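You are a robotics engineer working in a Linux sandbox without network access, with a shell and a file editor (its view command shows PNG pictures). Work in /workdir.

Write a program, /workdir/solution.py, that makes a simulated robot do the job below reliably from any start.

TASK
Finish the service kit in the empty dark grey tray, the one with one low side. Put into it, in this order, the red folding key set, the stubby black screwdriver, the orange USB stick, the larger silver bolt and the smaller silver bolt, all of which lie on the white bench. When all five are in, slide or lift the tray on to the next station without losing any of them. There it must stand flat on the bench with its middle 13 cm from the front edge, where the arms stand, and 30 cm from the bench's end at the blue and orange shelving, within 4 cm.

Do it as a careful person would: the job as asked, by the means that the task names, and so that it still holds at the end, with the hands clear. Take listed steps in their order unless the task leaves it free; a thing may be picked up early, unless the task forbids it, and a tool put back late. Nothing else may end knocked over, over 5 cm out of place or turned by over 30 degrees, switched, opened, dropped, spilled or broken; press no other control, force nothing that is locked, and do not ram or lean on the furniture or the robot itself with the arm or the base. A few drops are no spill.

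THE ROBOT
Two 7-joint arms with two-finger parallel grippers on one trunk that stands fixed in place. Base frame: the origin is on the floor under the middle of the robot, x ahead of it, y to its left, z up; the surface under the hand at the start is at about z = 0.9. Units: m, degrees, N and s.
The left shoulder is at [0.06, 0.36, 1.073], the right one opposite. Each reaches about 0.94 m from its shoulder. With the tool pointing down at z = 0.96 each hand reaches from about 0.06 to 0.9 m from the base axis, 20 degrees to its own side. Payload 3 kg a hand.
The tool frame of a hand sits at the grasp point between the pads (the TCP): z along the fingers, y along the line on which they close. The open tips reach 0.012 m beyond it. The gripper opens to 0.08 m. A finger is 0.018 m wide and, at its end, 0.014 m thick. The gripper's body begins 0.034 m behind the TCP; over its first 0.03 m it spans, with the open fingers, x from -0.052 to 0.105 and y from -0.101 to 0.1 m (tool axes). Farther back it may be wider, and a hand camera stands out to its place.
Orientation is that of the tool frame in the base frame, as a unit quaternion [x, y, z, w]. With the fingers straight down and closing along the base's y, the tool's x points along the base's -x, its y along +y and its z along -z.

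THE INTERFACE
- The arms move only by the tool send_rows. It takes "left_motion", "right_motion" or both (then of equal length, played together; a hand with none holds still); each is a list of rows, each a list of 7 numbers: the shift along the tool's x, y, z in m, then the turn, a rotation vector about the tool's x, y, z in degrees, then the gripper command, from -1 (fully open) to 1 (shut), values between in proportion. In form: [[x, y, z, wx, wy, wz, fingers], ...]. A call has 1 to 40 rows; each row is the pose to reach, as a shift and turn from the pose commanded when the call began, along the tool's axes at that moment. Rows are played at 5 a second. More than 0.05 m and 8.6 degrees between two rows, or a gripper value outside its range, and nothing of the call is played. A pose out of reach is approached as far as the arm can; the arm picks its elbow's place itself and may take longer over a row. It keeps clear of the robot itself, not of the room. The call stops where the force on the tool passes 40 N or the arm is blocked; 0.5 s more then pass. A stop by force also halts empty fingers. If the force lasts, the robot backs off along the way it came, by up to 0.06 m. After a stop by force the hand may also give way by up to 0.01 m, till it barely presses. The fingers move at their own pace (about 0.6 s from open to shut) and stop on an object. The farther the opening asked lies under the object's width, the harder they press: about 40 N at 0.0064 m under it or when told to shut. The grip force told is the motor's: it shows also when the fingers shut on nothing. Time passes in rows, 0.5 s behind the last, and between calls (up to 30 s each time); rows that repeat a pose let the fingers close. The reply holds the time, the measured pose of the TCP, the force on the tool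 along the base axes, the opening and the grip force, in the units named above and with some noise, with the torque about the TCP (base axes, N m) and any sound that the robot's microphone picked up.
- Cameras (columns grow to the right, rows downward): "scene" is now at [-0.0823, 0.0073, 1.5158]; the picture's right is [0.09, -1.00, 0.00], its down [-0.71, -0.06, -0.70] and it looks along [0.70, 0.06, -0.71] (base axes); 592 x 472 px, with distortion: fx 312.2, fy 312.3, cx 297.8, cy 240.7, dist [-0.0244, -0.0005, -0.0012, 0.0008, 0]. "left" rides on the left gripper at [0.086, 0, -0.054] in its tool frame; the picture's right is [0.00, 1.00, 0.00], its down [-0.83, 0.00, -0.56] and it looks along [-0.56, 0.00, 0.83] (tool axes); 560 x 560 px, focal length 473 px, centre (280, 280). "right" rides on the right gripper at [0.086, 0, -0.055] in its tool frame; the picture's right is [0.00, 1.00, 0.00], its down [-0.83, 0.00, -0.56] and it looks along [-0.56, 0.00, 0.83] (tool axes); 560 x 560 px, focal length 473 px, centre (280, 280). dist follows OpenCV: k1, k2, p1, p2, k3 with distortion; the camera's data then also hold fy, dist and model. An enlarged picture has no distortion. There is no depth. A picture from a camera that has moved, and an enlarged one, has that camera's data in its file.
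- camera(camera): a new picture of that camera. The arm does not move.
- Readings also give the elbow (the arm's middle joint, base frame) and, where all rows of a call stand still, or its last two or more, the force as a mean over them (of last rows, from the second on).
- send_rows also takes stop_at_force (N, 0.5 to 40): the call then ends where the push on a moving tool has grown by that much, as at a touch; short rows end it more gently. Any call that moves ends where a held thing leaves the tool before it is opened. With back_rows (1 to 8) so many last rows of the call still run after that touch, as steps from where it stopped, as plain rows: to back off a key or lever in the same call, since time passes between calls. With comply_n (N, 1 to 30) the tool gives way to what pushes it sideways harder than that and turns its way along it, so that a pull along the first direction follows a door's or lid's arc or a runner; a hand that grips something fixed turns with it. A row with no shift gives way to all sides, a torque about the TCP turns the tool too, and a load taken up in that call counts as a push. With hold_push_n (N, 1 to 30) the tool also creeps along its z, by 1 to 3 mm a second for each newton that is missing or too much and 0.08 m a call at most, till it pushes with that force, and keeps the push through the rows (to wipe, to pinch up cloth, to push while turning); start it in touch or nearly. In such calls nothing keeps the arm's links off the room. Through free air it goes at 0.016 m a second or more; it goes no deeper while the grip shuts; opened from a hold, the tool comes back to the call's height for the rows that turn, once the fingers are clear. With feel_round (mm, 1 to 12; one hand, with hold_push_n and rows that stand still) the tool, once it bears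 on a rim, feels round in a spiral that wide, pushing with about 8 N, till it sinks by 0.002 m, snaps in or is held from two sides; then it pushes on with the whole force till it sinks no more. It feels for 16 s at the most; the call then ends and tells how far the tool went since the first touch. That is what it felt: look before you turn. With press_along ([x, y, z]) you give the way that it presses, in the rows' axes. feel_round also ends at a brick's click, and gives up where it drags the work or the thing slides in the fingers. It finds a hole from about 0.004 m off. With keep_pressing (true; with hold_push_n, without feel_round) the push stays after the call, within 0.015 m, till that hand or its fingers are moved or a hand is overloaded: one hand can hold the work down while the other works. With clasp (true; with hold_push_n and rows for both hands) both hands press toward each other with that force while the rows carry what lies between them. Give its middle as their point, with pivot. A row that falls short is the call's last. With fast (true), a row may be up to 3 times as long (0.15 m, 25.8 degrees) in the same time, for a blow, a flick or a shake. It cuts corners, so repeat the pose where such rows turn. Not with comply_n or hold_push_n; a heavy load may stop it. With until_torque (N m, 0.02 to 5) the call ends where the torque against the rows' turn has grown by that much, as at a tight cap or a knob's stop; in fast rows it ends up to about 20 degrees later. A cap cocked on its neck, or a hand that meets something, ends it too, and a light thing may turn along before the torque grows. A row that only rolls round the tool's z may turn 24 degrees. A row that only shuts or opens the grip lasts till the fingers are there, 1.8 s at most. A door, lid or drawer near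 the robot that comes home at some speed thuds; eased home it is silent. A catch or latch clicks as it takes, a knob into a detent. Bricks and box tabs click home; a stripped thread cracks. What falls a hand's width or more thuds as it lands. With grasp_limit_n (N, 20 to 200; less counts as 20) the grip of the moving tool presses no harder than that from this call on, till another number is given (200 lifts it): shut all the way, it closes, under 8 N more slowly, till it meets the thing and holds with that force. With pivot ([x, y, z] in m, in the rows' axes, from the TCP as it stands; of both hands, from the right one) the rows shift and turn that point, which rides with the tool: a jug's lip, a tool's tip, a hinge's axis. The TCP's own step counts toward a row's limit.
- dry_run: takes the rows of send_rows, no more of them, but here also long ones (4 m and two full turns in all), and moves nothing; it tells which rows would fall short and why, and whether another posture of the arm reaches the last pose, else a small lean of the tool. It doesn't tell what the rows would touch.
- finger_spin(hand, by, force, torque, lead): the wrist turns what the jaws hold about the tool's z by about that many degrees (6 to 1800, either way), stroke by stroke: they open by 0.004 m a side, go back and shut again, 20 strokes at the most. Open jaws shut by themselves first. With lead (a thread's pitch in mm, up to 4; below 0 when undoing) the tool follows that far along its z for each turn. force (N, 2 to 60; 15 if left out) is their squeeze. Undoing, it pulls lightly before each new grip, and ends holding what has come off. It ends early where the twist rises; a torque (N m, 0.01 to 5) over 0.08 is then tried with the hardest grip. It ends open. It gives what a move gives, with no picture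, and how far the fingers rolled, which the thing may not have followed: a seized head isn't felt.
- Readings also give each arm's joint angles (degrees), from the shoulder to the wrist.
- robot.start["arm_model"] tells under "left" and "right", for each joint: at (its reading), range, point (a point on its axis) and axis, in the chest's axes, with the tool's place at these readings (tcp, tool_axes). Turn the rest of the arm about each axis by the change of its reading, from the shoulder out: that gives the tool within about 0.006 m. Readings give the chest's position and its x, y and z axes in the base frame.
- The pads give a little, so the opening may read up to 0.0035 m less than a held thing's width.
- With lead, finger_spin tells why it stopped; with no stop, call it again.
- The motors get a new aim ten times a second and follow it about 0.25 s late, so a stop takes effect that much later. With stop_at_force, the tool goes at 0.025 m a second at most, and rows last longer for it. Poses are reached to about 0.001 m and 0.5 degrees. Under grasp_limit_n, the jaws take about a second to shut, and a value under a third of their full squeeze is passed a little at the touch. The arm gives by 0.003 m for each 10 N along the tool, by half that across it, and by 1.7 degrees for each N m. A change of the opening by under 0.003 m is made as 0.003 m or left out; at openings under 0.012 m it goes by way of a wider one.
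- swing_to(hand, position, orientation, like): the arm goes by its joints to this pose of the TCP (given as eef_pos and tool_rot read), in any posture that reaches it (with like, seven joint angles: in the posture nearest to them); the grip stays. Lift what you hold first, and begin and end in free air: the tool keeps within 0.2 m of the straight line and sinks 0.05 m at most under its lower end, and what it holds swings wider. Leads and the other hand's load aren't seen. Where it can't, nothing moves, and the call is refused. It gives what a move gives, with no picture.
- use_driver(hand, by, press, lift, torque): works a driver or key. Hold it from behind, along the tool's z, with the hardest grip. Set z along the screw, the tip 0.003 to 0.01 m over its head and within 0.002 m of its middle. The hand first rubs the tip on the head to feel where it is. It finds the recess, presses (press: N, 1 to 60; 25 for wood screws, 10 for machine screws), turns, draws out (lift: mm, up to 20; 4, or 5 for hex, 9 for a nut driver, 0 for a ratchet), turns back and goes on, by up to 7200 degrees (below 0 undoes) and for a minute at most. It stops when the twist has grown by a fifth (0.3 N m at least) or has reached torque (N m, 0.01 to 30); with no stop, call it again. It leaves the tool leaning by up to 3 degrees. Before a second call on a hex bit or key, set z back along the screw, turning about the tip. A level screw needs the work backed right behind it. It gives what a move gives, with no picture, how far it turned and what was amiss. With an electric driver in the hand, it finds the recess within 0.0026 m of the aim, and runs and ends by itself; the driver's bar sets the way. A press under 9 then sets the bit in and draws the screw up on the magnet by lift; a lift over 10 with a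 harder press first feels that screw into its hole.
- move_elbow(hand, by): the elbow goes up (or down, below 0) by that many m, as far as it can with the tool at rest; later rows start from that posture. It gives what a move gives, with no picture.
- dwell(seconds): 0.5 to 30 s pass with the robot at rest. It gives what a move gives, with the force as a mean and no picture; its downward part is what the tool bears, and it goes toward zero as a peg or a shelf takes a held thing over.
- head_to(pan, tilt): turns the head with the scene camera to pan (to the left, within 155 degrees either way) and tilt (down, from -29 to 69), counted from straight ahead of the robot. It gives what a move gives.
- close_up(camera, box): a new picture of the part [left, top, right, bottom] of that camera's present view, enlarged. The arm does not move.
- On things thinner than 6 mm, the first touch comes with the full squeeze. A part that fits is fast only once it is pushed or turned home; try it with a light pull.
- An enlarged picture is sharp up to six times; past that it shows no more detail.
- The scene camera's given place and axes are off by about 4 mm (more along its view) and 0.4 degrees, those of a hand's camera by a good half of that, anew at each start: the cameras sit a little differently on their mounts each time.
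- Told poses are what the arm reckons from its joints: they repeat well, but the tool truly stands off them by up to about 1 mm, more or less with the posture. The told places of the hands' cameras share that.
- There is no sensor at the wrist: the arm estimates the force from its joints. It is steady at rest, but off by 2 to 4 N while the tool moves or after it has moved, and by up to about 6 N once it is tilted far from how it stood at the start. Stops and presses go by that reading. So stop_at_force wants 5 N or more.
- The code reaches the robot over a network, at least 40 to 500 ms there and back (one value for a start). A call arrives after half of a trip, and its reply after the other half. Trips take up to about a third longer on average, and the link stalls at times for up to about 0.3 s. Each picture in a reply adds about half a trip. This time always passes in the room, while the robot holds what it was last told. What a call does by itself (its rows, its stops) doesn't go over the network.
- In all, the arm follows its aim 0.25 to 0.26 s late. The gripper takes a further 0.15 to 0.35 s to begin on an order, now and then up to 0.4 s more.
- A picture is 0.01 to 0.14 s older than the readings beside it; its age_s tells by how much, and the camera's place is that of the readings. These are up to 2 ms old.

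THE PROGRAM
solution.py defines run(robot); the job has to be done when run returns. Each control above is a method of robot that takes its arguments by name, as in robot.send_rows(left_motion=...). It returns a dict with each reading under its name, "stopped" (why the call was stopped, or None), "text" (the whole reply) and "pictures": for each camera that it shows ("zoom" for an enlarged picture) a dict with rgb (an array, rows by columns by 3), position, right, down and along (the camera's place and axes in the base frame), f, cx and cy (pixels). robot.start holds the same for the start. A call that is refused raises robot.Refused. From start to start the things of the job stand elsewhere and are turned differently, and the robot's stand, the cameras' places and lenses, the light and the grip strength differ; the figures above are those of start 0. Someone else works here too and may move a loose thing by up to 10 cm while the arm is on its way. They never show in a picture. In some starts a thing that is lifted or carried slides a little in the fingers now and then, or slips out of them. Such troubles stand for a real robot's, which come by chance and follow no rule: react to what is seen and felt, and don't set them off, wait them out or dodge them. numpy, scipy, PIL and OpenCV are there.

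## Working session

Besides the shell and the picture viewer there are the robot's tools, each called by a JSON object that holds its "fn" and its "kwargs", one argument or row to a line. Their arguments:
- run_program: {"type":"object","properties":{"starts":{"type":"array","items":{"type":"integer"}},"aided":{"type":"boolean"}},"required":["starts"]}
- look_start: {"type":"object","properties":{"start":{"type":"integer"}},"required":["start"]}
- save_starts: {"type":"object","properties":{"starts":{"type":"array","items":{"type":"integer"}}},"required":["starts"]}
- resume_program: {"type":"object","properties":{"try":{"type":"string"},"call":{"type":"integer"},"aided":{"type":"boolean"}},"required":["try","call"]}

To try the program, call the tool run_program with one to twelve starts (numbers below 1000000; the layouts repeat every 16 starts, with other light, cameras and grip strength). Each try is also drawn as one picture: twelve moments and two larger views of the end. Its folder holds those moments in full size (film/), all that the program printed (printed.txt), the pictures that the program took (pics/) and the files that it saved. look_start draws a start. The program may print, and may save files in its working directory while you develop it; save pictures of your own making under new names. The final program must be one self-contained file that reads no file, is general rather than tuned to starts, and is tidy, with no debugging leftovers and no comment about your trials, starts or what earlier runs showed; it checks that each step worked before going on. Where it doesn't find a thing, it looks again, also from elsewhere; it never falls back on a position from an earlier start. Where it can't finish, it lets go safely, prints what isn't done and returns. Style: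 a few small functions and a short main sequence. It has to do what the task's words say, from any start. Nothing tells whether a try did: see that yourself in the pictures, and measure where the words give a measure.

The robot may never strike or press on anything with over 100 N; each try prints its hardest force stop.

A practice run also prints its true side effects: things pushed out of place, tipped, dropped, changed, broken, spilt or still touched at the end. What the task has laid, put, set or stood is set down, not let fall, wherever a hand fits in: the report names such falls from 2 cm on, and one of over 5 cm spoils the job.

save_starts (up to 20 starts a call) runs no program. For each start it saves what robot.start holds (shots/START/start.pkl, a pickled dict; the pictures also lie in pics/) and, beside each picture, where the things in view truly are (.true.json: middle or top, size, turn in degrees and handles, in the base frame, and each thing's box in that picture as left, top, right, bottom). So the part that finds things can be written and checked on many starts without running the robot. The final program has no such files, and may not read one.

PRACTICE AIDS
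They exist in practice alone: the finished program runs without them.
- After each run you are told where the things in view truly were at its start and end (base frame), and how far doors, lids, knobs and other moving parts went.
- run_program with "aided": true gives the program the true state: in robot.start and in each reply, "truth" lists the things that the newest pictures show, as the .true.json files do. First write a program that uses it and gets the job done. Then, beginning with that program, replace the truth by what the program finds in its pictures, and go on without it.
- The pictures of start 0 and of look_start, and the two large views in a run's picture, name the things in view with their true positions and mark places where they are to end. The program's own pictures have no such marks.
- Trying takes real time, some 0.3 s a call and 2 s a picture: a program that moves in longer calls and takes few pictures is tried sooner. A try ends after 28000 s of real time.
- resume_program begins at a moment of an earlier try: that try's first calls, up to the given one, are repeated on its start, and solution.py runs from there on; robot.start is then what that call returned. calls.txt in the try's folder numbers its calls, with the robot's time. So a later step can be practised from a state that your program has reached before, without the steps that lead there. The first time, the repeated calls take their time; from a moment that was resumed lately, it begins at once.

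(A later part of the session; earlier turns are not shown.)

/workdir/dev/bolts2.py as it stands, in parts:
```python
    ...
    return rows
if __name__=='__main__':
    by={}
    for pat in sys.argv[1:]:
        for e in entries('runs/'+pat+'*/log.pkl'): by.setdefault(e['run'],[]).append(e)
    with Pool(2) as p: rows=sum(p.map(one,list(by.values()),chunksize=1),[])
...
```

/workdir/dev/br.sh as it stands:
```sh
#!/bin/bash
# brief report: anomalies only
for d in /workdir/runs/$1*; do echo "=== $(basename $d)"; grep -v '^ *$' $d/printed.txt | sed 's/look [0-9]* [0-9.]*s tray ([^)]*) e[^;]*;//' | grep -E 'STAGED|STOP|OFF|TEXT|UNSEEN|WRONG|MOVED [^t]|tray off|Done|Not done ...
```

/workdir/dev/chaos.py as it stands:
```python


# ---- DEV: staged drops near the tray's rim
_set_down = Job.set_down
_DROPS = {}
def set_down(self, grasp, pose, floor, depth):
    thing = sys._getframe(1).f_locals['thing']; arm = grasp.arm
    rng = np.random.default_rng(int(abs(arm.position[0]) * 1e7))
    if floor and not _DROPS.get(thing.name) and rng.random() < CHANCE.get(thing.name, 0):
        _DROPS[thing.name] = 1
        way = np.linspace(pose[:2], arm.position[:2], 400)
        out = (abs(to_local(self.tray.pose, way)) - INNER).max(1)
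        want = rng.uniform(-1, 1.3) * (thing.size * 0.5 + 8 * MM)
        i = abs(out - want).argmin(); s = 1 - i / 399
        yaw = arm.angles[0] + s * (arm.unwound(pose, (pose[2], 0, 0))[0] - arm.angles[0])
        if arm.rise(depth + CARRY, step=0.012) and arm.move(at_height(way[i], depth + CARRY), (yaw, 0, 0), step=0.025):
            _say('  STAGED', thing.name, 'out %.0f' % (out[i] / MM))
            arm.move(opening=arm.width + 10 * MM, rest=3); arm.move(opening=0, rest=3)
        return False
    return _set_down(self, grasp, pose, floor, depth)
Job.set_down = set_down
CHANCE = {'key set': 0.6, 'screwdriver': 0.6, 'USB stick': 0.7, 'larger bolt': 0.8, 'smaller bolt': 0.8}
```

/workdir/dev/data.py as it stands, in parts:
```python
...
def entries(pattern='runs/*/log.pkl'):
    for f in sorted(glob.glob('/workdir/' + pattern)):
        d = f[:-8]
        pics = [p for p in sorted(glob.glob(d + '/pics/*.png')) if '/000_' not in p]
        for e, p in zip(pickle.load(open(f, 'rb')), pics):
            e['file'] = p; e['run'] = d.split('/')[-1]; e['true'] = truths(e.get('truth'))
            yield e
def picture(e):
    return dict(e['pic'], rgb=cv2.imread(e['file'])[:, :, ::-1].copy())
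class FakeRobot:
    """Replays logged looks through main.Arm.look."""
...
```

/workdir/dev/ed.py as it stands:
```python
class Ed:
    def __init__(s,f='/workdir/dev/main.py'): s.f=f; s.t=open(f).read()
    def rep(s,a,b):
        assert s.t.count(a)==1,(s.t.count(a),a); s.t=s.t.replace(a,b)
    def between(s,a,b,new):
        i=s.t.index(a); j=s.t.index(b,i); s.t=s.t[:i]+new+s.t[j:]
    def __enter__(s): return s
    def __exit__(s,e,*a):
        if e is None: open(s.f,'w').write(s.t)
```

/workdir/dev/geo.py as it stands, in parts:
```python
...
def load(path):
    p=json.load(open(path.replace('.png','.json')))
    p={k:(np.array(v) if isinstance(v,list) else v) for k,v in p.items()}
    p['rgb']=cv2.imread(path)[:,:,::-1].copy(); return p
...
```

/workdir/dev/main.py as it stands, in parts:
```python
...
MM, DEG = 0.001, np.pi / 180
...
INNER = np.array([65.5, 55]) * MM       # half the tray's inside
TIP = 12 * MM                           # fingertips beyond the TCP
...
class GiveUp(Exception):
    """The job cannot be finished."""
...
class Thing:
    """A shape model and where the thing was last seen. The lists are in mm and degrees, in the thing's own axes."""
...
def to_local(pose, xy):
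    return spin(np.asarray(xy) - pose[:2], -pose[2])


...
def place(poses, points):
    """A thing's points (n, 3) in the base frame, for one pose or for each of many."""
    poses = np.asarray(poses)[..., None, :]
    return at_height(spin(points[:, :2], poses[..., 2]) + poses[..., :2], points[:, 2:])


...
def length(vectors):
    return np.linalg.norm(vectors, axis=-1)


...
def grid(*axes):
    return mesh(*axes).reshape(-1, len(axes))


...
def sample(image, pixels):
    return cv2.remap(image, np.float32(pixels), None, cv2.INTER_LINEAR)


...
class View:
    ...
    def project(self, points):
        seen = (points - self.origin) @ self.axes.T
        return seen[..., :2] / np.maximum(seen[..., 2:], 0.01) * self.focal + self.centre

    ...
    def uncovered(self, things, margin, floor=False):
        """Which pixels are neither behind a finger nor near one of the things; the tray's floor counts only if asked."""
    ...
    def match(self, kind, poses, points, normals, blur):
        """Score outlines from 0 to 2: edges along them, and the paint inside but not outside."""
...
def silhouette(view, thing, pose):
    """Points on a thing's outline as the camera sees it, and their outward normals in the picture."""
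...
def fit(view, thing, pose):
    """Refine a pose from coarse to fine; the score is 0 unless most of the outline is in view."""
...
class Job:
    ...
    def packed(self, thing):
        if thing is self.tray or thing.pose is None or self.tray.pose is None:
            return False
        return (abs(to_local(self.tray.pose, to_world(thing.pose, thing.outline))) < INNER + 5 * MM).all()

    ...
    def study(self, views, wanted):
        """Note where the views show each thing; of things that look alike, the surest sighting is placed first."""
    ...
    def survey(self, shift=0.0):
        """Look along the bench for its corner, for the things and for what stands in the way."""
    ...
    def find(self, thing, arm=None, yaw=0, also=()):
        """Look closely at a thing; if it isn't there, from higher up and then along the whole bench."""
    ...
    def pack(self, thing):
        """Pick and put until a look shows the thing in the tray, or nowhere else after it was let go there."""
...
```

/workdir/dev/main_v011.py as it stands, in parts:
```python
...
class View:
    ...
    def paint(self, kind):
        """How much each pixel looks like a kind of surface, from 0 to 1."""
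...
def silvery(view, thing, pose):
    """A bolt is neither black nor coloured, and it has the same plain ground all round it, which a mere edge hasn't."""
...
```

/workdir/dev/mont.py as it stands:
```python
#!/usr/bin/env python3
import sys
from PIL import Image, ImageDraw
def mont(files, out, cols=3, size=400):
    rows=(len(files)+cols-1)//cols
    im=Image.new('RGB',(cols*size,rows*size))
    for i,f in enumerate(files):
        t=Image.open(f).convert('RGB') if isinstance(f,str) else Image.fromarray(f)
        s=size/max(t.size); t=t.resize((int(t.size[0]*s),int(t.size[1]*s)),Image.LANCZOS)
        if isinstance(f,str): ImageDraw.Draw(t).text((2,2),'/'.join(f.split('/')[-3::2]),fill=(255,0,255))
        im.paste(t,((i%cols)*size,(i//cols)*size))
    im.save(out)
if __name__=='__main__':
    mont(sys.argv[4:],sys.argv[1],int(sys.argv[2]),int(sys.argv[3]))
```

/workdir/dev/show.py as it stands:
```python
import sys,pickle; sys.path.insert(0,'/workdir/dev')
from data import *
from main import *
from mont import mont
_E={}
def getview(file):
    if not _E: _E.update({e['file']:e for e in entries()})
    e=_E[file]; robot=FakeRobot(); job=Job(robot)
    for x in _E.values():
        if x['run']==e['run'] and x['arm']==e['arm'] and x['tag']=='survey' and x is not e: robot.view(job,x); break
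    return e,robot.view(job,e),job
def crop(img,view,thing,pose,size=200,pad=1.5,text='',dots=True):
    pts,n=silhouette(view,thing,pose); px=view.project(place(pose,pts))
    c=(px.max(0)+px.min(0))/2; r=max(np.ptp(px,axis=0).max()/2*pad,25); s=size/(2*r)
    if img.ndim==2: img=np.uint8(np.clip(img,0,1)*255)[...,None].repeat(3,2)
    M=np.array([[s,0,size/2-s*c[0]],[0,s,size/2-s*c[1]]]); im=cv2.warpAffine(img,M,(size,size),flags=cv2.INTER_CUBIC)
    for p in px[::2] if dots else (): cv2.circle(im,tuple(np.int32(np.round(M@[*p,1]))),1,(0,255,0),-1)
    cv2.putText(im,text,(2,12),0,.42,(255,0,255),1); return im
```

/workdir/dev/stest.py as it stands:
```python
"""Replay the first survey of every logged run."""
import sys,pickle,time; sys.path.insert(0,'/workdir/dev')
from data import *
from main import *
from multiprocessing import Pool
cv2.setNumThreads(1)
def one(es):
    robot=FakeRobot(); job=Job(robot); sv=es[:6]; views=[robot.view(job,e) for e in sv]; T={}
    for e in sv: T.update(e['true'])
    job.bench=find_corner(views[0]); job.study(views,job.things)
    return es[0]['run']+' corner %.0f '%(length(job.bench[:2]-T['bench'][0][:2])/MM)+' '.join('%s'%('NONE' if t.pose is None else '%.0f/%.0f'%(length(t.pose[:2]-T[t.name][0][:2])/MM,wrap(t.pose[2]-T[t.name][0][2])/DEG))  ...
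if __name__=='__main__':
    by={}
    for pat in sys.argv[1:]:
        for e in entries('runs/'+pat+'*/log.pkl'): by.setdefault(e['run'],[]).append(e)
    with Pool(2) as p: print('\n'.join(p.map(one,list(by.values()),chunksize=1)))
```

View /tmp/m.png

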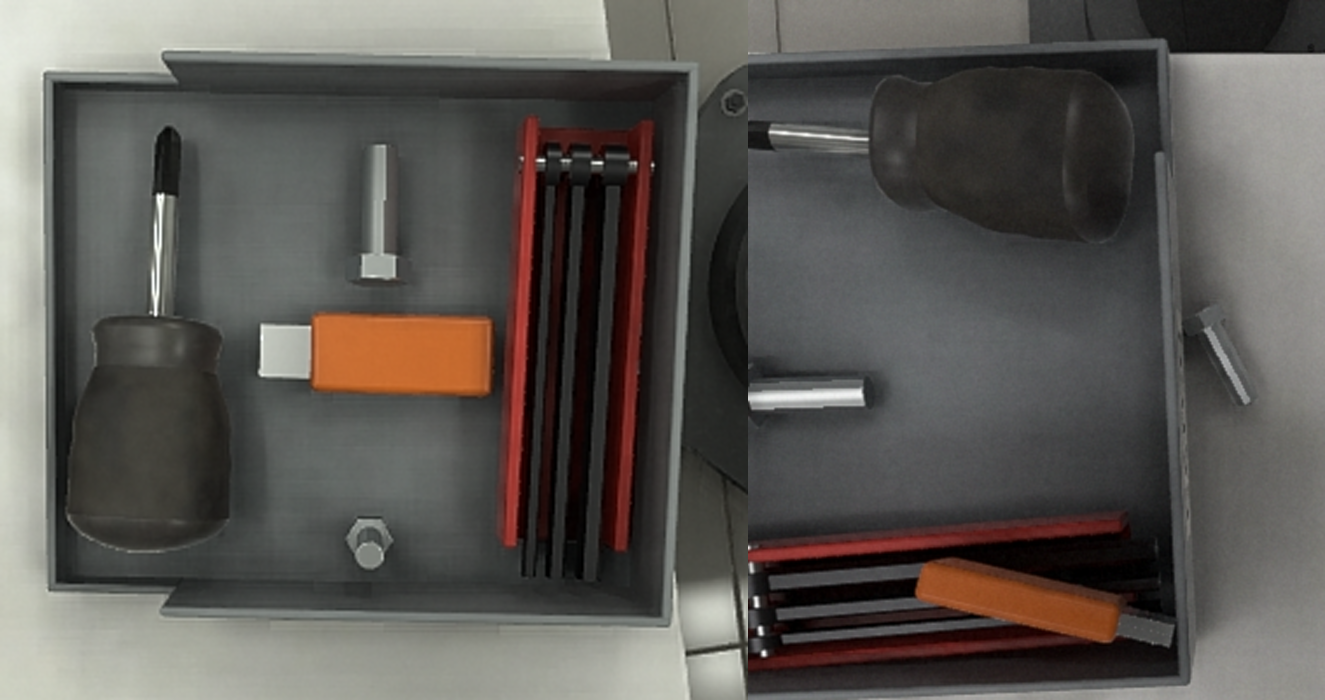

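```bash
cd /workdir/dev; python3 - <<'E'
import json,glob
seen=set()
for f in glob.glob(f'/workdir/shots/*/pics/*.true.json'):
    d=json.load(open(f)); d=d if isinstance(d,list) else d.get('things',d)
    for t in d:
        k=(t['name'],tuple(t.get('size',())))
        if any(w in t['name'] for w in('key','screwdriver','usb','bolt','catch')) and k not in seen: seen.add(k); print(t['name'],t.get('size'),t.get('tilt'),t.get('foot_top_z'))
E
cat > t.py <<'E'
from show import *
import copy
from multiprocessing import Pool
cv2.setNumThreads(1)
def scaled(t,a,b):
    c=copy.copy(t); c.parts=t.parts*(a,a,b,b,1,1); return c
def one(es):
    robot=FakeRobot(); job=Job(robot); out=[]; done=set()
    for e in es:
        if e['width']<.079: continue
        view=robot.view(job,e)
        for t in job.kit:
            if t.name in e['true'] and length(e['true'][t.name][0][:2]-view.origin[:2])<.05 and view.origin[2]<.28 and t.name not in done:
                s,p=fit(view,t,e['true'][t.name][0])
                if s<1.1: continue
                done.add(t.name)
                def sc(x):
                    c=scaled(t,*x); pts,n=silhouette(view,c,p)
                    return view.match(t.paint,p+grid(*[np.arange(-3,4)*.4*MM]*2,[0]),pts,n,.5*MM).max()
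                x=[1,1]
                for it in range(2):
                    for i,st in((0,.012),(1,.025)):
                        x=max(([*x[:i],x[i]+d*st,*x[i+1:]] for d in range(-3,4)),key=sc)
                out.append([job.kit.index(t),*x,sc(x),sc([1,1])])
    return out
if __name__=='__main__':
    by={}
    for pat in ('010','011','012'):
        for e in entries('runs/'+pat+'*/log.pkl'): by.setdefault(e['run'],[]).append(e)
    with Pool(2) as p: r=np.array(sum(p.map(one,list(by.values()),chunksize=1),[]))
    np.set_printoptions(suppress=True,precision=3)
    for i in range(5): print((r[:,0]==i).sum(),np.median(r[r[:,0]==i],0),r[r[:,0]==i].std(0))
E
time python3 t.py
```

```text
folding key set [0.095, 0.028, 0.016] 0 [0.9, 0.916]
catch tray [0.14, 0.118, 0.032] 0 [0.9, 0.932]
stubby screwdriver [0.095, 0.036, 0.033] 0 [0.9, 0.933]
usb stick [0.018, 0.008, 0.054] 90 [0.9, 0.908]
large bolt [0.031, 0.015, 0.014] 0 [0.9, 0.914]
small bolt [0.025, 0.011, 0.01] 0 [0.9, 0.91]
hex key [0.095, 0.036, 0.005] 0 [0.9, 0.905]
thick folding key None None None
middle folding key None None None
thin folding key None None None
20 [0.    1.    1.025 1.675 1.645] [0.    0.008 0.012 0.032 0.049]
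21 [1.    1.    0.975 1.473 1.456] [0.    0.009 0.012 0.081 0.08 ]
17 [2.    1.    1.    1.581 1.555] [0.    0.01  0.025 0.061 0.062]
16 [3.    1.024 1.025 1.228 1.169] [0.    0.019 0.043 0.101 0.093]
13 [4.    1.012 1.025 1.263 1.243] [0.    0.021 0.052 0.115 0.109]
real	0m46.889s
user	1m29.207s
sys	0m3.069s
```

```bash
cd /workdir/dev; python3 - <<'E'
from ed import Ed
with Ed() as e:
    e.rep("INNER = np.array([65.5, 55]) * MM       #","INNER = np.array([67.5, 56.5]) * MM     #")
    e.between("    tray = Thing('tray'","    kit = [","""    tray = Thing('tray', 'grey', [(-69.5, 69.5, 0, 58.5, 0, 2.5), (-69.5, -67.5, 0, 58.5, 0, 32), (67.5, 69.5, 0, 58.5, 0, 11.5),
                                  (-69.5, 39, 56.5, 58.5, 0, 32), (39, 69.5, 56.5, 58.5, 0, 11.5)],
                 [(-68.5, 0, 90, 10), (-5, 57.5, 0, 10), (-5, -57.5, 0, 10)], (21, 5))
""")
    e.rep("(10, 4), (44, 20, 90)","(10, 4), (45, 20, 90)")
    e.rep('''    inside = grid(np.linspace(-0.85, 0.85, 15) * thing.size, np.linspace(-2, 2, 5) * MM, [thing.base + 5 * MM])
    body = sample(view.colour, view.project(place([pose], inside)))[0]
''','''    inside = view.project(place([pose], grid(np.linspace(-0.85, 0.85, 15) * thing.size, np.linspace(-2, 2, 5) * MM, [5 * MM])))
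    body = sample(view.colour, inside)[0]
''')
    e.rep("    if len(ground) < 0.35 * len(points):","    if len(ground) < 0.35 * len(points) or sample(bare, inside).mean() < 0.25:")
    e.rep("bare, guesses = view.uncovered([] if thing is self.tray else others, 3 * MM), []","bare, guesses = view.uncovered([] if thing is self.tray else others, 2 * MM), []")
    e.rep('''    """Points on the lower side of the fingers, the gripper's body and the camera, in the tool frame."""''',
          '''    """Points on the lower side of the fingers, their way as they shut, the gripper's body and the camera, in the tool frame."""''')
    e.rep('''    body = grid(np.linspace(-32, 32, 3), np.linspace(-102, 102, 13), [-34]) * MM
    return np.vstack([fingers, body,''','''    way = grid([0], np.arange(-opening / 2, opening / 2, 3 * MM), [TIP])
    body = grid(np.linspace(-32, 32, 3), np.linspace(-102, 102, 13), [-34]) * MM
    return np.vstack([fingers, way, body,''')
    e.rep('''        if thing is self.tray or thing.pose is None or self.tray.pose is None:
            return False
''','''        """Whether a thing lies within the tray's walls."""
        if thing is self.tray or thing.pose is None or self.tray.pose is None:
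            return False
''')
    e.rep('''    def survey(self, shift=0.0):
        """Look along the bench for its corner, for the things and for what stands in the way."""''','''    def survey(self, wanted=(), shift=0.0):
        """Look along the bench for its corner, for the wanted and the unknown things and for what stands in the way."""''')
    e.rep("self.study(views, self.things)\n","self.study(views, self.things if afresh else wanted)\n")
    e.rep("self.survey(0.05 * attempt)","self.survey([thing], 0.05 * attempt)")
E
sed -n '/def pack(self/,/def make_room/p' main.py; cat lay.py
```

```text
    def pack(self, thing):
        """Pick and put until a look shows the thing in the tray, or nowhere else after it was let go there."""
        tried = []
        for _ in range(12):
            if thing.pose is None:
                self.insist(thing)
            grasp = self.pick(thing, self.tray.pose[:2], tried)
            if grasp:
                self.put(thing, grasp)
                self.insist(self.tray, grasp.arm, grasp.arm.angles[0], also=[thing])
                if not (thing.seen or self.find(thing) or self.packed(thing)):
                    raise GiveUp(f'the {thing.name} was lost')
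            if self.packed(thing):
                return
        raise GiveUp(f'the {thing.name} could not be put into the tray')

    def make_room(self, thing):
import sys; sys.path.insert(0,'/workdir/dev')
from data import *
import main
from main import *
from multiprocessing import Pool
cv2.setNumThreads(1)
def one(W):
    main.WEIGHTS=np.array(W); rng=np.random.default_rng(0); out=[]
    for k in range(10):
        job=Job(FakeRobot()); job.bench=np.array([.42,.63,0]); job.tray.pose=np.array([.55,.1,rng.uniform(-3,3)]); tr=job.tray.pose
        job.update(job.kit[0],compose(tr,np.array([(-49.5+rng.normal()*1.2)*MM,0,90*DEG])))
        job.update(job.kit[1],compose(tr,np.array([(42+rng.normal()*2)*MM,20*MM,-90*DEG])))
        s=''
        for t,w in zip(job.kit[2:],(17.2,13.7,9.8)):
            t.pose=np.array([.6,.3,rng.uniform(-3,3)]); g=plan_grasp(job,t,tr[:2],[]); g.arm.state=dict(g.arm.state); g.arm.state[g.arm.name+'_grip_width']=w*MM
            slot=plan_slot(job,t,g); p=compose(slot,g.held); r=Relief(job,t)
            hand=tool_rotation(0).apply(hand_points(w*MM+6*MM))+(0,0,g.depth); pts=np.vstack([place(g.held,underside(t)),hand])+(0,0,FLOOR)
            l=r.lift(place(slot,pts)); job.update(t,p); u,v=to_local(tr,p[:2])/MM
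            s+=' (%3.0f %3.0f %4.0f)L%.0f/%.0f'%(u,v,wrap(p[2]-tr[2])/DEG,l[0]/MM,l[1]/MM)
        out.append(s)
    return str(W)+'\n'+'\n'.join(out)
if __name__=='__main__':
    with Pool(2) as p: print('\n'.join(p.map(one,eval(sys.argv[1]))))
```

```bash
cd /workdir/dev; python3 - <<'E'
from ed import Ed
with Ed() as e:
    e.rep('''                if not (thing.seen or self.find(thing) or self.packed(thing)):
                    raise GiveUp(f'the {thing.name} was lost')
''','''                if not (thing.seen or self.find(thing)):
                    if (abs(to_local(self.tray.pose, thing.pose[:2])) > INNER).any():
                        raise GiveUp(f'the {thing.name} was lost')
                    return      # in the tray it may stand on end or lie under something
''')
    e.rep('''            if not self.packed(thing):
                self.pack(thing)
''','''            elif not self.packed(thing):
                self.pack(thing)
''')
E
sed -i 's/-49.5+rng/-51.5+rng/; s/(42+rng/(44+rng/' lay.py; python3 lay.py "[[0.54,0.32,0.09,0.05]]"; time python3 stest.py 009 010 011 012
```

```text
[0.54, 0.32, 0.09, 0.05]
 (  3  -4 -180)L0/0 ( -6  33   90)L0/0 ( -5 -33   90)L0/0
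 (  3  -4 -180)L0/0 ( -6  34   90)L0/1 ( -5 -33   90)L0/0
 (-12  -0    0)L0/0 ( -5 -31   90)L0/0 ( -7  32  -90)L0/0
 (  3  -5 -180)L0/0 ( -6  34   90)L0/0 ( -4 -33   90)L0/0
 (  2  -6 -180)L0/0 ( -7  31  -90)L0/0 ( -4 -36  -90)L0/0
 (  2  -5 -180)L0/0 ( -5 -33  -90)L0/0 ( -6  34  -90)L0/0
 ( -9  -2    0)L0/0 ( -6  31  -90)L0/0 ( -5 -35  -90)L0/0
 (  2  -3 -180)L0/0 ( -5  31  -90)L0/0 ( -4 -36  -90)L0/0
 (  3  -5 -180)L0/0 ( -4  31  -90)L0/0 ( -4 -36  -90)L0/0
 (  3  -5 -180)L0/0 ( -6  33   90)L0/0 ( -4 -35  -90)L0/0
009_start202 corner 1 2/-0 2/0 2/-1 1/-0 2/1 2/3
009_start208 corner 1 1/0 2/0 1/-1 2/-0 2/-4 1/-0
009_start211 corner 1 1/0 3/0 2/-1 1/-1 7/-172 1/1
009_start212 corner 1 2/0 1/-0 1/-0 3/1 1/-4 1/1
009_start214 corner 2 2/-0 0/-0 1/-1 3/-1 2/0 1/2
009_start215 corner 3 1/0 0/-0 1/1 2/-0 2/-0 3/0
010_start211 corner 1 1/-0 3/0 3/-1 1/-1 1/6 1/2
010_start212 corner 1 2/-0 0/-0 0/-3 2/0 1/-1 2/1
010_start225 corner 2 1/-1 1/-1 2/-1 2/-1 2/-1 1/-0
010_start226 corner 2 2/-1 2/-1 3/-0 2/1 2/-1 1/-1
010_start229 corner 1 1/0 1/1 1/-0 1/1 1/3 1/-1
010_start232 corner 3 2/0 1/0 2/-0 2/-2 2/1 3/-1
010_start235 corner 1 2/0 1/0 1/-0 2/0 1/1 1/9
010_start236 corner 2 1/-0 2/0 1/0 2/-0 0/2 1/3
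010_start237 corner 2 1/-0 1/-0 1/-2 1/1 6/-176 1/0
010_start238 corner 0 1/-0 2/-0 0/0 1/-0 1/-0 0/0
011_start225 corner 1 3/-1 3/-1 0/-2 1/-1 1/1 1/2
011_start226 corner 2 1/-1 2/-1 2/-0 3/-0 2/-0 2/-1
011_start235 corner 2 2/0 1/0 2/-1 1/-1 1/1 1/6
011_start240 corner 1 1/0 0/-1 1/-1 1/0 1/-2 1/-0
011_start249 corner 1 1/0 1/0 1/0 2/0 1/0 1/-0
011_start259 corner 2 1/-0 1/0 0/-2 2/-1 1/3 1/-1
012_start300 corner 2 1/-0 1/0 0/-0 1/-0 1/-1 2/2
012_start301 corner 1 1/-0 1/0 0/-2 1/-2 2/-2 1/-2
012_start302 corner 2 2/0 3/179 4/0 2/0 2/-2 2/-1
012_start304 corner 2 1/-0 2/-0 2/1 3/1 3/-168 1/-2
012_start307 corner 2 2/-1 1/-0 1/-2 1/-1 1/4 1/1
real	2m49.675s
user	5m23.805s
sys	0m1.600s
```

```bash
cd /workdir; cat dev/main.py dev/overlay.py dev/chaos.py > solution.py
```

```text
(no output)
```

{"fn": "run_program", "kwargs": {
  "starts": [300,301,307,310,311,313],
  "aided": true
}}

```text
start 300: the program ran to its end; ended at 303 s after 135 calls; force stops 0; side effects: large bolt was let fall 4 cm into its place; small bolt was let fall 3 cm into its place; picture: runs/013_start300/film.png
truly, at the start (base frame, m): folding key set middle [0.639, -0.206, 0.908], turned 4.0 degrees; catch tray middle [0.506, 0.078, 0.916], turned 4.0 degrees; stubby screwdriver middle [0.51, -0.323, 0.916], turned 11.0 degrees; usb stick middle [0.776, 0.115, 0.904], turned -70.0 degrees; large bolt middle [0.472, -0.161, 0.907], turned -55.0 degrees; bench front strip top [0.555, -0.22, 0.9], turned -90.0 degrees; fibreboard offcut middle [0.753, 0.213, 0.903], turned -125.0 degrees; thin folding key middle [0.648, -0.213, 0.912], turned to -0.0 degrees (shut 0.0, open 180.0); middle folding key middle [0.648, -0.207, 0.912], turned to -0.0 degrees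 (shut 0.0, open 180.0); thick folding key middle [0.647, -0.199, 0.912], turned to -0.0 degrees (shut 0.0, open 180.0); hex key middle [0.82, 0.38, 0.902], turned -110.0 degrees; marker pen middle [0.75, 0.49, 0.909], turned -78.0 degrees; motor plug middle [0.913, -0.352, 0.96], turned -92.0 degrees; fibreboard offcut middle [0.873, 0.161, 0.903], turned -70.0 degrees; yellow cube middle [0.8, 0.022, 0.915], turned -102.0 degrees; green cube middle [0.8, -0.072, 0.915], turned -100.0 degrees
truly, at the end (base frame, m): folding key set middle [0.499, 0.324, 0.91], turned 94.0 degrees; catch tray middle [0.55, 0.329, 0.916], turned 5.0 degrees; stubby screwdriver middle [0.599, 0.332, 0.916], turned 88.0 degrees; usb stick middle [0.547, 0.328, 0.907], turned -86.0 degrees; large bolt middle [0.532, 0.305, 0.911], turned 131.0 degrees; small bolt middle [0.538, 0.362, 0.906], turned -74.0 degrees; bench front strip top [0.555, -0.22, 0.9], turned -90.0 degrees; thin folding key middle [0.506, 0.333, 0.915], turned to -0.0 degrees (shut 0.0, open 180.0); middle folding key middle [0.5, 0.333, 0.915], turned to -0.0 degrees (shut 0.0, open 180.0); thick folding key middle [0.493, 0.332, 0.915], turned to -0.0 degrees (shut 0.0, open 180.0); fibreboard offcut middle [0.753, 0.213, 0.903], turned -125.0 degrees; hex key middle [0.82, 0.38, 0.902], turned -110.0 degrees; marker pen middle [0.75, 0.49, 0.909], turned -78.0 degrees; fibreboard offcut middle [0.873, 0.161, 0.903], turned -70.0 degrees; yellow cube middle [0.8, 0.022, 0.915], turned -102.0 degrees; blue cube middle [0.858, 0.022, 0.915], turned -87.0 degrees
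truly, parts that move: thin folding key turns from 0 (shut) to 180 (open) degrees: -0 at the start, -0 to -0 on the way, -0 at the end; middle folding key turns from 0 (shut) to 180 (open) degrees: -0 at the start, -0 to -0 on the way, -0 at the end; thick folding key turns from 0 (shut) to 180 (open) degrees: -0 at the start, -0 to -0 on the way, -0 at the end

start 301: the program ran to its end; ended at 386 s after 200 calls; force stops 0; side effects: none; picture: runs/013_start301/film.png
truly, at the start (base frame, m): folding key set middle [0.519, -0.12, 0.908], turned 44.0 degrees; catch tray middle [0.501, 0.076, 0.916], turned 38.0 degrees; stubby screwdriver middle [0.471, -0.238, 0.916], turned -104.0 degrees; usb stick middle [0.776, 0.115, 0.904], turned -70.0 degrees; large bolt middle [0.67, -0.07, 0.907], turned -87.0 degrees; small bolt middle [0.569, 0.4, 0.905], turned 124.0 degrees; bench front strip top [0.555, -0.22, 0.9], turned -90.0 degrees; thin folding key middle [0.53, -0.119, 0.912], turned to -0.0 degrees (shut 0.0, open 180.0); middle folding key middle [0.526, -0.115, 0.912], turned to -0.0 degrees (shut 0.0, open 180.0); thick folding key middle [0.521, -0.11, 0.912], turned to -0.0 degrees (shut 0.0, open 180.0); green cube middle [0.8, -0.072, 0.915], turned -100.0 degrees; red cube middle [0.8, -0.025, 0.915], turned -89.0 degrees; green cube middle [0.858, -0.072, 0.915], turned -85.0 degrees; yellow cube middle [0.8, 0.022, 0.915], turned -102.0 degrees; yellow cube middle [0.858, -0.025, 0.915], turned -98.0 degrees; spares tray middle [0.86, -0.025, 0.912], turned -90.0 degrees
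truly, at the end (base frame, m): folding key set middle [0.513, 0.293, 0.91], turned 127.0 degrees; catch tray middle [0.549, 0.332, 0.916], turned 38.0 degrees; stubby screwdriver middle [0.587, 0.359, 0.919], turned -52.0 degrees; usb stick middle [0.542, 0.325, 0.907], turned -52.0 degrees; large bolt middle [0.524, 0.354, 0.907], turned 133.0 degrees; small bolt middle [0.567, 0.304, 0.907], turned 123.0 degrees; bench front strip top [0.555, -0.22, 0.9], turned -90.0 degrees; thin folding key middle [0.514, 0.305, 0.915], turned to -0.0 degrees (shut 0.0, open 180.0); middle folding key middle [0.509, 0.301, 0.915], turned to -0.0 degrees (shut 0.0, open 180.0); thick folding key middle [0.503, 0.297, 0.915], turned to -0.0 degrees (shut 0.0, open 180.0); fibreboard offcut middle [0.753, 0.213, 0.903], turned -125.0 degrees; hex key middle [0.82, 0.38, 0.902], turned -110.0 degrees; marker pen middle [0.75, 0.49, 0.909], turned -78.0 degrees; fibreboard offcut middle [0.873, 0.161, 0.903], turned -70.0 degrees; yellow cube middle [0.8, 0.022, 0.915], turned -102.0 degrees; red cube middle [0.8, -0.025, 0.915], turned -89.0 degrees
truly, parts that move: thin folding key turns from 0 (shut) to 180 (open) degrees: -0 at the start, -0 to -0 on the way, -0 at the end; middle folding key turns from 0 (shut) to 180 (open) degrees: -0 at the start, -0 to -0 on the way, -0 at the end; thick folding key turns from 0 (shut) to 180 (open) degrees: -0 at the start, -0 to -0 on the way, -0 at the end; top pedestal drawer slides from 0 (shut) to 455 (open) mm: 0 at the start, 0 to 0 on the way, 0 at the end

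start 307: the program ran to its end; ended at 304 s after 145 calls; force stops 0; side effects: usb stick was let fall 3 cm into its place; picture: runs/013_start307/film.png
truly, at the start (base frame, m): folding key set middle [0.57, -0.347, 0.908], turned -9.0 degrees; catch tray middle [0.507, -0.016, 0.916], turned -141.0 degrees; stubby screwdriver middle [0.539, -0.286, 0.916], turned 178.0 degrees; usb stick middle [0.726, 0.115, 0.904], turned -70.0 degrees; large bolt middle [0.479, -0.204, 0.907], turned -169.0 degrees; bench front strip top [0.505, -0.22, 0.9], turned -90.0 degrees; fibreboard offcut middle [0.703, 0.213, 0.903], turned -125.0 degrees; hex key middle [0.77, 0.38, 0.902], turned -110.0 degrees; fibreboard offcut middle [0.823, 0.161, 0.903], turned -70.0 degrees; thick folding key middle [0.579, -0.342, 0.912], turned to -0.0 degrees (shut 0.0, open 180.0); middle folding key middle [0.578, -0.349, 0.912], turned to -0.0 degrees (shut 0.0, open 180.0); yellow cube middle [0.75, 0.022, 0.915], turned -102.0 degrees; thin folding key middle [0.577, -0.355, 0.912], turned to -0.0 degrees (shut 0.0, open 180.0); marker pen middle [0.7, 0.49, 0.909], turned -78.0 degrees; blue cube middle [0.808, 0.022, 0.915], turned -87.0 degrees; red cube middle [0.75, -0.025, 0.915], turned -89.0 degrees
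truly, at the end (base frame, m): folding key set middle [0.55, 0.012, 0.91], turned 129.0 degrees; catch tray middle [0.508, -0.015, 0.916], turned -142.0 degrees; stubby screwdriver middle [0.472, -0.042, 0.912], turned -51.0 degrees; usb stick middle [0.546, 0.002, 0.923], turned -58.0 degrees; large bolt middle [0.479, -0.204, 0.907], turned -169.0 degrees; bench front strip top [0.505, -0.22, 0.9], turned -90.0 degrees; thick folding key middle [0.539, 0.015, 0.915], turned to -0.0 degrees (shut 0.0, open 180.0); middle folding key middle [0.545, 0.02, 0.915], turned to -0.0 degrees (shut 0.0, open 180.0); thin folding key middle [0.55, 0.024, 0.915], turned to -0.0 degrees (shut 0.0, open 180.0); green cube middle [0.75, -0.072, 0.915], turned -100.0 degrees; red cube middle [0.75, -0.025, 0.915], turned -89.0 degrees; green cube middle [0.808, -0.072, 0.915], turned -85.0 degrees; yellow cube middle [0.75, 0.022, 0.915], turned -102.0 degrees; yellow cube middle [0.808, -0.025, 0.915], turned -98.0 degrees; spares tray middle [0.81, -0.025, 0.912], turned -90.0 degrees; blue cube middle [0.808, 0.022, 0.915], turned -87.0 degrees
truly, parts that move: thick folding key turns from 0 (shut) to 180 (open) degrees: -0 at the start, -0 to -0 on the way, -0 at the end; middle folding key turns from 0 (shut) to 180 (open) degrees: -0 at the start, -0 to -0 on the way, -0 at the end; thin folding key turns from 0 (shut) to 180 (open) degrees: -0 at the start, -0 to -0 on the way, -0 at the end

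start 310: the program ran to its end; ended at 217 s after 114 calls; force stops 0; side effects: stubby screwdriver was let fall 4 cm into its place; small bolt was let fall 3 cm into its place; picture: runs/013_start310/film.png
truly, at the start (base frame, m): folding key set middle [0.406, -0.09, 0.908], turned -114.0 degrees; catch tray middle [0.524, 0.077, 0.916], turned 64.0 degrees; stubby screwdriver middle [0.553, -0.326, 0.916], turned -123.0 degrees; usb stick middle [0.726, 0.115, 0.904], turned -70.0 degrees; large bolt middle [0.445, -0.168, 0.907], turned -68.0 degrees; small bolt middle [0.417, 0.287, 0.905], turned -84.0 degrees; bench front strip top [0.505, -0.22, 0.9], turned -90.0 degrees; thick folding key middle [0.408, -0.1, 0.912], turned to -0.0 degrees (shut 0.0, open 180.0); fibreboard offcut middle [0.703, 0.213, 0.903], turned -125.0 degrees; middle folding key middle [0.401, -0.097, 0.912], turned to -0.0 degrees (shut 0.0, open 180.0); thin folding key middle [0.396, -0.094, 0.912], turned to -0.0 degrees (shut 0.0, open 180.0); marker pen middle [0.7, 0.49, 0.909], turned -78.0 degrees; hex key middle [0.77, 0.38, 0.902], turned -110.0 degrees; green cube middle [0.75, -0.072, 0.915], turned -100.0 degrees; red cube middle [0.75, -0.025, 0.915], turned -89.0 degrees; fibreboard offcut middle [0.823, 0.161, 0.903], turned -70.0 degrees
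truly, at the end (base frame, m): folding key set middle [0.475, 0.296, 0.917], turned 142.0 degrees; catch tray middle [0.499, 0.332, 0.916], turned 63.0 degrees; stubby screwdriver middle [0.504, 0.325, 0.919], turned 168.0 degrees; usb stick middle [0.496, 0.37, 0.907], turned 153.0 degrees; large bolt middle [0.477, 0.357, 0.913], turned -36.0 degrees; small bolt middle [0.478, 0.382, 0.907], turned -36.0 degrees; bench front strip top [0.505, -0.22, 0.9], turned -90.0 degrees; thin folding key middle [0.474, 0.306, 0.925], turned to 2.5 degrees (shut 0.0, open 180.0); middle folding key middle [0.47, 0.301, 0.925], turned to 3.2 degrees (shut 0.0, open 180.0); thick folding key middle [0.465, 0.295, 0.926], turned to 3.7 degrees (shut 0.0, open 180.0); fibreboard offcut middle [0.703, 0.213, 0.903], turned -125.0 degrees; hex key middle [0.77, 0.38, 0.902], turned -110.0 degrees; marker pen middle [0.7, 0.49, 0.909], turned -78.0 degrees; fibreboard offcut middle [0.823, 0.161, 0.903], turned -70.0 degrees; yellow cube middle [0.75, 0.022, 0.915], turned -102.0 degrees; blue cube middle [0.808, 0.022, 0.915], turned -87.0 degrees
truly, parts that move: thick folding key turns from 0 (shut) to 180 (open) degrees: -0 at the start, -0 to 3.7 on the way, 3.7 at the end; middle folding key turns from 0 (shut) to 180 (open) degrees: -0 at the start, -0 to 3.2 on the way, 3.2 at the end; thin folding key turns from 0 (shut) to 180 (open) degrees: -0 at the start, -0 to 2.5 on the way, 2.5 at the end

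start 311: the program ran to its end; ended at 325 s after 167 calls; force stops 0; side effects: none; picture: runs/013_start311/film.png
truly, at the start (base frame, m): folding key set middle [0.63, -0.085, 0.908], turned 174.0 degrees; catch tray middle [0.536, 0.038, 0.916], turned -2.0 degrees; stubby screwdriver middle [0.475, -0.356, 0.916], turned -49.0 degrees; usb stick middle [0.776, 0.165, 0.904], turned -70.0 degrees; large bolt middle [0.654, -0.254, 0.907], turned 136.0 degrees; small bolt middle [0.674, 0.395, 0.905], turned 71.0 degrees; bench front strip top [0.555, -0.17, 0.9], turned -90.0 degrees; thick folding key middle [0.621, -0.09, 0.912], turned to -0.0 degrees (shut 0.0, open 180.0); middle folding key middle [0.621, -0.083, 0.912], turned to -0.0 degrees (shut 0.0, open 180.0); thin folding key middle [0.622, -0.077, 0.912], turned to -0.0 degrees (shut 0.0, open 180.0); fibreboard offcut middle [0.753, 0.264, 0.903], turned -125.0 degrees; green cube middle [0.8, -0.022, 0.915], turned -100.0 degrees; red cube middle [0.8, 0.025, 0.915], turned -89.0 degrees; yellow cube middle [0.8, 0.072, 0.915], turned -102.0 degrees; green cube middle [0.858, -0.022, 0.915], turned -85.0 degrees; motor plug middle [0.913, -0.302, 0.96], turned -92.0 degrees
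truly, at the end (base frame, m): folding key set middle [0.501, 0.382, 0.916], turned 87.0 degrees; catch tray middle [0.551, 0.379, 0.916], turned -2.0 degrees; stubby screwdriver middle [0.595, 0.376, 0.912], turned 92.0 degrees; usb stick middle [0.545, 0.379, 0.907], turned -91.0 degrees; large bolt middle [0.546, 0.41, 0.909], turned -102.0 degrees; small bolt middle [0.544, 0.343, 0.907], turned -92.0 degrees; bench front strip top [0.555, -0.17, 0.9], turned -90.0 degrees; thin folding key middle [0.497, 0.391, 0.924], turned to 0.0 degrees (shut 0.0, open 180.0); middle folding key middle [0.497, 0.391, 0.918], turned to 0.0 degrees (shut 0.0, open 180.0); fibreboard offcut middle [0.753, 0.264, 0.903], turned -125.0 degrees; hex key middle [0.82, 0.43, 0.902], turned -110.0 degrees; marker pen middle [0.75, 0.54, 0.909], turned -78.0 degrees; fibreboard offcut middle [0.873, 0.212, 0.903], turned -70.0 degrees; yellow cube middle [0.8, 0.072, 0.915], turned -102.0 degrees; blue cube middle [0.858, 0.072, 0.915], turned -87.0 degrees; red cube middle [0.8, 0.025, 0.915], turned -89.0 degrees
truly, parts that move: thick folding key turns from 0 (shut) to 180 (open) degrees: -0 at the start, -0 to -0 on the way, 0 at the end; middle folding key turns from 0 (shut) to 180 (open) degrees: -0 at the start, -0 to -0 on the way, 0 at the end; thin folding key turns from 0 (shut) to 180 (open) degrees: -0 at the start, -0 to -0 on the way, 0 at the end

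start 313: the program ran to its end; ended at 291 s after 153 calls; force stops 0; side effects: small bolt was let fall 3 cm into its place; picture: runs/013_start313/film.png
truly, at the start (base frame, m): folding key set middle [0.547, -0.016, 0.908], turned 66.0 degrees; catch tray middle [0.54, 0.205, 0.916], turned -43.0 degrees; stubby screwdriver middle [0.515, -0.377, 0.916], turned 105.0 degrees; usb stick middle [0.776, 0.115, 0.904], turned -70.0 degrees; large bolt middle [0.647, -0.076, 0.907], turned -144.0 degrees; small bolt middle [0.658, 0.225, 0.905], turned -68.0 degrees; bench front strip top [0.555, -0.22, 0.9], turned -90.0 degrees; thin folding key middle [0.557, -0.011, 0.912], turned to -0.0 degrees (shut 0.0, open 180.0); middle folding key middle [0.552, -0.008, 0.912], turned to -0.0 degrees (shut 0.0, open 180.0); thick folding key middle [0.545, -0.005, 0.912], turned to -0.0 degrees (shut 0.0, open 180.0); fibreboard offcut middle [0.753, 0.213, 0.903], turned -125.0 degrees; green cube middle [0.8, -0.072, 0.915], turned -100.0 degrees; red cube middle [0.8, -0.025, 0.915], turned -89.0 degrees; hex key middle [0.82, 0.38, 0.902], turned -110.0 degrees; marker pen middle [0.75, 0.49, 0.909], turned -78.0 degrees; yellow cube middle [0.8, 0.022, 0.915], turned -102.0 degrees
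truly, at the end (base frame, m): folding key set middle [0.514, 0.365, 0.91], turned -134.0 degrees; catch tray middle [0.551, 0.329, 0.916], turned -43.0 degrees; stubby screwdriver middle [0.585, 0.298, 0.919], turned -134.0 degrees; usb stick middle [0.548, 0.332, 0.907], turned -133.0 degrees; large bolt middle [0.524, 0.308, 0.909], turned -134.0 degrees; small bolt middle [0.583, 0.341, 0.906], turned -141.0 degrees; bench front strip top [0.555, -0.22, 0.9], turned -90.0 degrees; thin folding key middle [0.513, 0.354, 0.905], turned to 1.0 degrees (shut 0.0, open 180.0); middle folding key middle [0.509, 0.358, 0.906], turned to 0.4 degrees (shut 0.0, open 180.0); thick folding key middle [0.503, 0.363, 0.905], turned to 0.6 degrees (shut 0.0, open 180.0); marker pen middle [0.75, 0.49, 0.909], turned -78.0 degrees; hex key middle [0.82, 0.38, 0.902], turned -110.0 degrees; fibreboard offcut middle [0.753, 0.213, 0.903], turned -125.0 degrees; fibreboard offcut middle [0.873, 0.161, 0.903], turned -70.0 degrees; yellow cube middle [0.8, 0.022, 0.915], turned -102.0 degrees
truly, parts that move: thin folding key turns from 0 (shut) to 180 (open) degrees: -0 at the start, -0 to 1 on the way, 1 at the end; middle folding key turns from 0 (shut) to 180 (open) degrees: -0 at the start, -0 to 0.4 on the way, 0.4 at the end; thick folding key turns from 0 (shut) to 180 (open) degrees: -0 at the start, -0 to 0.6 on the way, 0.6 at the end
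```

```bash
cd /workdir; cp dev/main.py solution.py; dev/br.sh 013 0 >/dev/null; for s in 300 301 310 311 313; do grep -E "STAGED|Done|Not done|tray off|WRONG" runs/013_start$s/printed.txt | cut -c1-240; echo; done; sed -n '/USB stick left\|USB stick right/,$p' runs/013_start307/printed.txt | cut -c1-200 | head -60
```

```text
   69 look 29 0.9s tray (507 77 4) e1/0; MOVED key set (549 -27 65) e9/4 WRONG true (545 -35 61)
  134   STAGED screwdriver out 26
  228   STAGED larger bolt out -13
  262   STAGED smaller bolt out -8
Done: the five things are in the tray, and the tray is at the station.
tray off [ 0. -1.] [('key set', '(-51 -1 89)', 2, 0), ('screwdriver', '(47 -21 83)', -11, 100), ('USB stick', '(-10 -1 -1)', 2, 90), ('larger bolt', '(-20 -22 126)', 2, 174), ('smaller bolt', '(-9 34 -79)', -2, 169)]

   60   STAGED key set out -17
   67 look 31 0.7s tray (502 74 38) e2/-0; MOVED key set (486 33 98) e12/-4 WRONG true (487 45 102) z2 tilt19
  121   STAGED screwdriver out 28
  184   STAGED USB stick out -18
  241   STAGED larger bolt out 13
  332   STAGED smaller bolt out 4
Done: the five things are in the tray, and the tray is at the station.
tray off [-1.  2.] [('key set', '(-52 -9 89)', 2, 0), ('screwdriver', '(47 17 -90)', 2, 0), ('USB stick', '(-16 -1 0)', 2, 90), ('larger bolt', '(-6 33 95)', -5, 119), ('smaller bolt', '(-3 -33 85)', -1, 60)]

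   58   STAGED key set out -3
   84   STAGED screwdriver out -6
  114   STAGED USB stick out 6
  188   STAGED smaller bolt out -8
Done: the five things are in the tray, and the tray is at the station.
tray off [-1.  2.] [('key set', '(-43 5 79)', 2, 8), ('screwdriver', '(1 -26 105)', -3, 22), ('USB stick', '(39 20 -180)', 2, 90), ('larger bolt', '(12 31 -99)', 2, 18), ('smaller bolt', '(35 41 -99)', 2, 0)]

   56   STAGED key set out -16
  123   STAGED screwdriver out 23
  130 look 68 0.9s tray (537 37 -2) e1/0; key set (480 47 -92) e9/-179 WRONG true (487 40 87) z2 tilt90 IN; MOVED screwdriver (619 -70 53) e1/0
  176   STAGED USB stick out 14
  230   STAGED larger bolt out 12
  237 look 126 1.1s tray (536 38 -2) e0/0; key set (481 46 -92) e9/-179 WRONG true (487 40 87) z2 tilt90 IN; larger bolt (546 -46 -112) e1/-1
  297 look 155 1.1s tray (537 37 -2) e1/0; key set (481 44 -90) e7/-177 WRONG true (487 40 87) z2 tilt90 IN; smaller bolt (530 1 -91) e0/2 IN
  302 look 157 0.9s tray (537 38 -1) e1/1; key set (481 45 -91) e7/-178 WRONG true (487 40 87) z2 tilt90 IN
Done: the five things are in the tray, and the tray is at the station.
tray off [ 1. -1.] [('key set', '(-50 1 89)', 2, 90), ('screwdriver', '(45 -21 94)', -21, 154), ('USB stick', '(-12 -0 1)', 2, 90), ('larger bolt', '(-6 31 -100)', 2, 0), ('smaller bolt', '(-6 -36 -90)', 2, 0)]

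   55   STAGED key set out 4
  211   STAGED larger bolt out 5
  264   STAGED smaller bolt out -8
Done: the five things are in the tray, and the tray is at the station.
tray off [ 1. -1.] [('key set', '(-52 1 -91)', 2, 180), ('screwdriver', '(46 20 -91)', 2, 0), ('USB stick', '(-11 0 0)', 2, 90), ('larger bolt', '(-5 -34 -91)', 2, 0), ('smaller bolt', '(15 31 -98)', -2, 169)]

  207   grasp USB stick left (0, 0, 0, 0, 0) cost 1.1 depth 13.5 yaw 20 0.1s
  216   width 17.3 z 14.0 slot (2 1 -180) 0.6s
  221   STAGED USB stick out -17
  224   release 105 z 60.6 width 0.0
  229 look 109 0.9s tray (509 -15 -142) e1/0; USB stick (543 -1 32) e3/-0 z17 tilt94 IN
  238 look 112 0.3s UNSEEN larger bolt (479 -205 -170) e1/-1
  242 look 114 0.7s USB stick (544 8 32) e10/0 WRONG true (540 -1 32) z17 tilt94; larger bolt (478 -204 -170) e1/-1
  245 look 116 0.3s UNSEEN larger bolt (478 -204 -170) e1/-1
  267 look 128 3.2s USB stick (544 9 33) e11/1 WRONG true (540 -1 32) z17 tilt94; larger bolt (479 -204 -168) e0/1
  267 bench (372 629 0) (370 630 0)
  273 look 130 0.4s UNSEEN larger bolt (479 -204 -168) e0/1
  295 look 142 2.8s larger bolt (479 -203 -171) e1/-2
  295 bench (372 629 0) (370 630 0)
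  301 look 144 0.3s UNSEEN larger bolt (479 -203 -171) e1/-2
Not done: the larger bolt was not found. Not in the tray: larger bolt, smaller bolt. The tray may not be at the station.
tray off [   8. -345.] [('key set', '(-50 5 -89)', 2, 0), ('screwdriver', '(45 -20 91)', -21, 154), ('USB stick', '(-34 9 174)', 17, 94), ('larger bolt', '(139 131 -27)', 0, 0), ('smaller bolt', '(-20
                                                                                                                                                                                                        
```

```bash
cd /workdir/dev; cat > t.py <<'E'
from show import *
import main_v011 as old
ims=[]
E={e['call']:e for e in entries('runs/013_start307/log.pkl')}
for c in (112,116,130,144):
    e,view,job=getview(E[c]['file']); t=job.kit[3]; tp=e['true'][t.name][0]
    bare=view.clear
    for a in (0,np.pi):
        s,p=fit(view,t,tp+(0,0,a)); print(c,a,round(s,2),np.round((p-tp)*(1000,1000,57)),silvery(view,t,p,bare),old.silvery(view,t,p),view.origin)
    s,p=fit(view,t,tp)
    inside = view.project(place([p], grid(np.linspace(-0.85, 0.85, 15) * t.size, np.linspace(-2, 2, 5) * MM, [5 * MM])))
    body = sample(view.colour, inside)[0]; print(np.percentile(-body.mean(1), 85),np.percentile(np.ptp(body, axis=1), 80))
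    img=picture(e)['rgb']
    ims+=[img,crop(img,view,t,p,300,2.5,dots=False),crop(img,view,t,p,300,2.5),crop(view.paint('metal'),view,t,p,300,2.5)]
mont(ims[:8],'/tmp/m.png',4,300)
E
python3 t.py
```

```text
112 0 0.62 [-0. -2. -7.] 1.0 1.0 [ 0.47912378 -0.20586231  0.21025452]
112 3.141592653589793 0.6 [  0.  -3. 177.] 0.8571428571428571 0.8571428571428571 [ 0.47912378 -0.20586231  0.21025452]
0.5736061 0.051841788
116 0 0.58 [-0. -2. -6.] 1.0 1.0 [ 0.47813351 -0.20580565  0.20993308]
116 3.141592653589793 0.54 [  0.  -3. 175.] 0.8809523809523809 0.8809523809523809 [ 0.47813351 -0.20580565  0.20993308]
0.57469743 0.04920695
130 0 0.63 [-1. -0. -2.] 1.0 1.0 [ 0.47880458 -0.20465051  0.20933273]
130 3.141592653589793 0.56 [ -1.   3. 181.] 1.0 1.0 [ 0.47880458 -0.20465051  0.20933273]
0.5729545 0.053093076
144 0 0.61 [-0. -2. -1.] 1.0 1.0 [ 0.47915388 -0.2036045   0.20918075]
144 3.141592653589793 0.65 [ -1.   3. 181.] 1.0 1.0 [ 0.47915388 -0.2036045   0.20918075]
0.55800766 0.05339732
```

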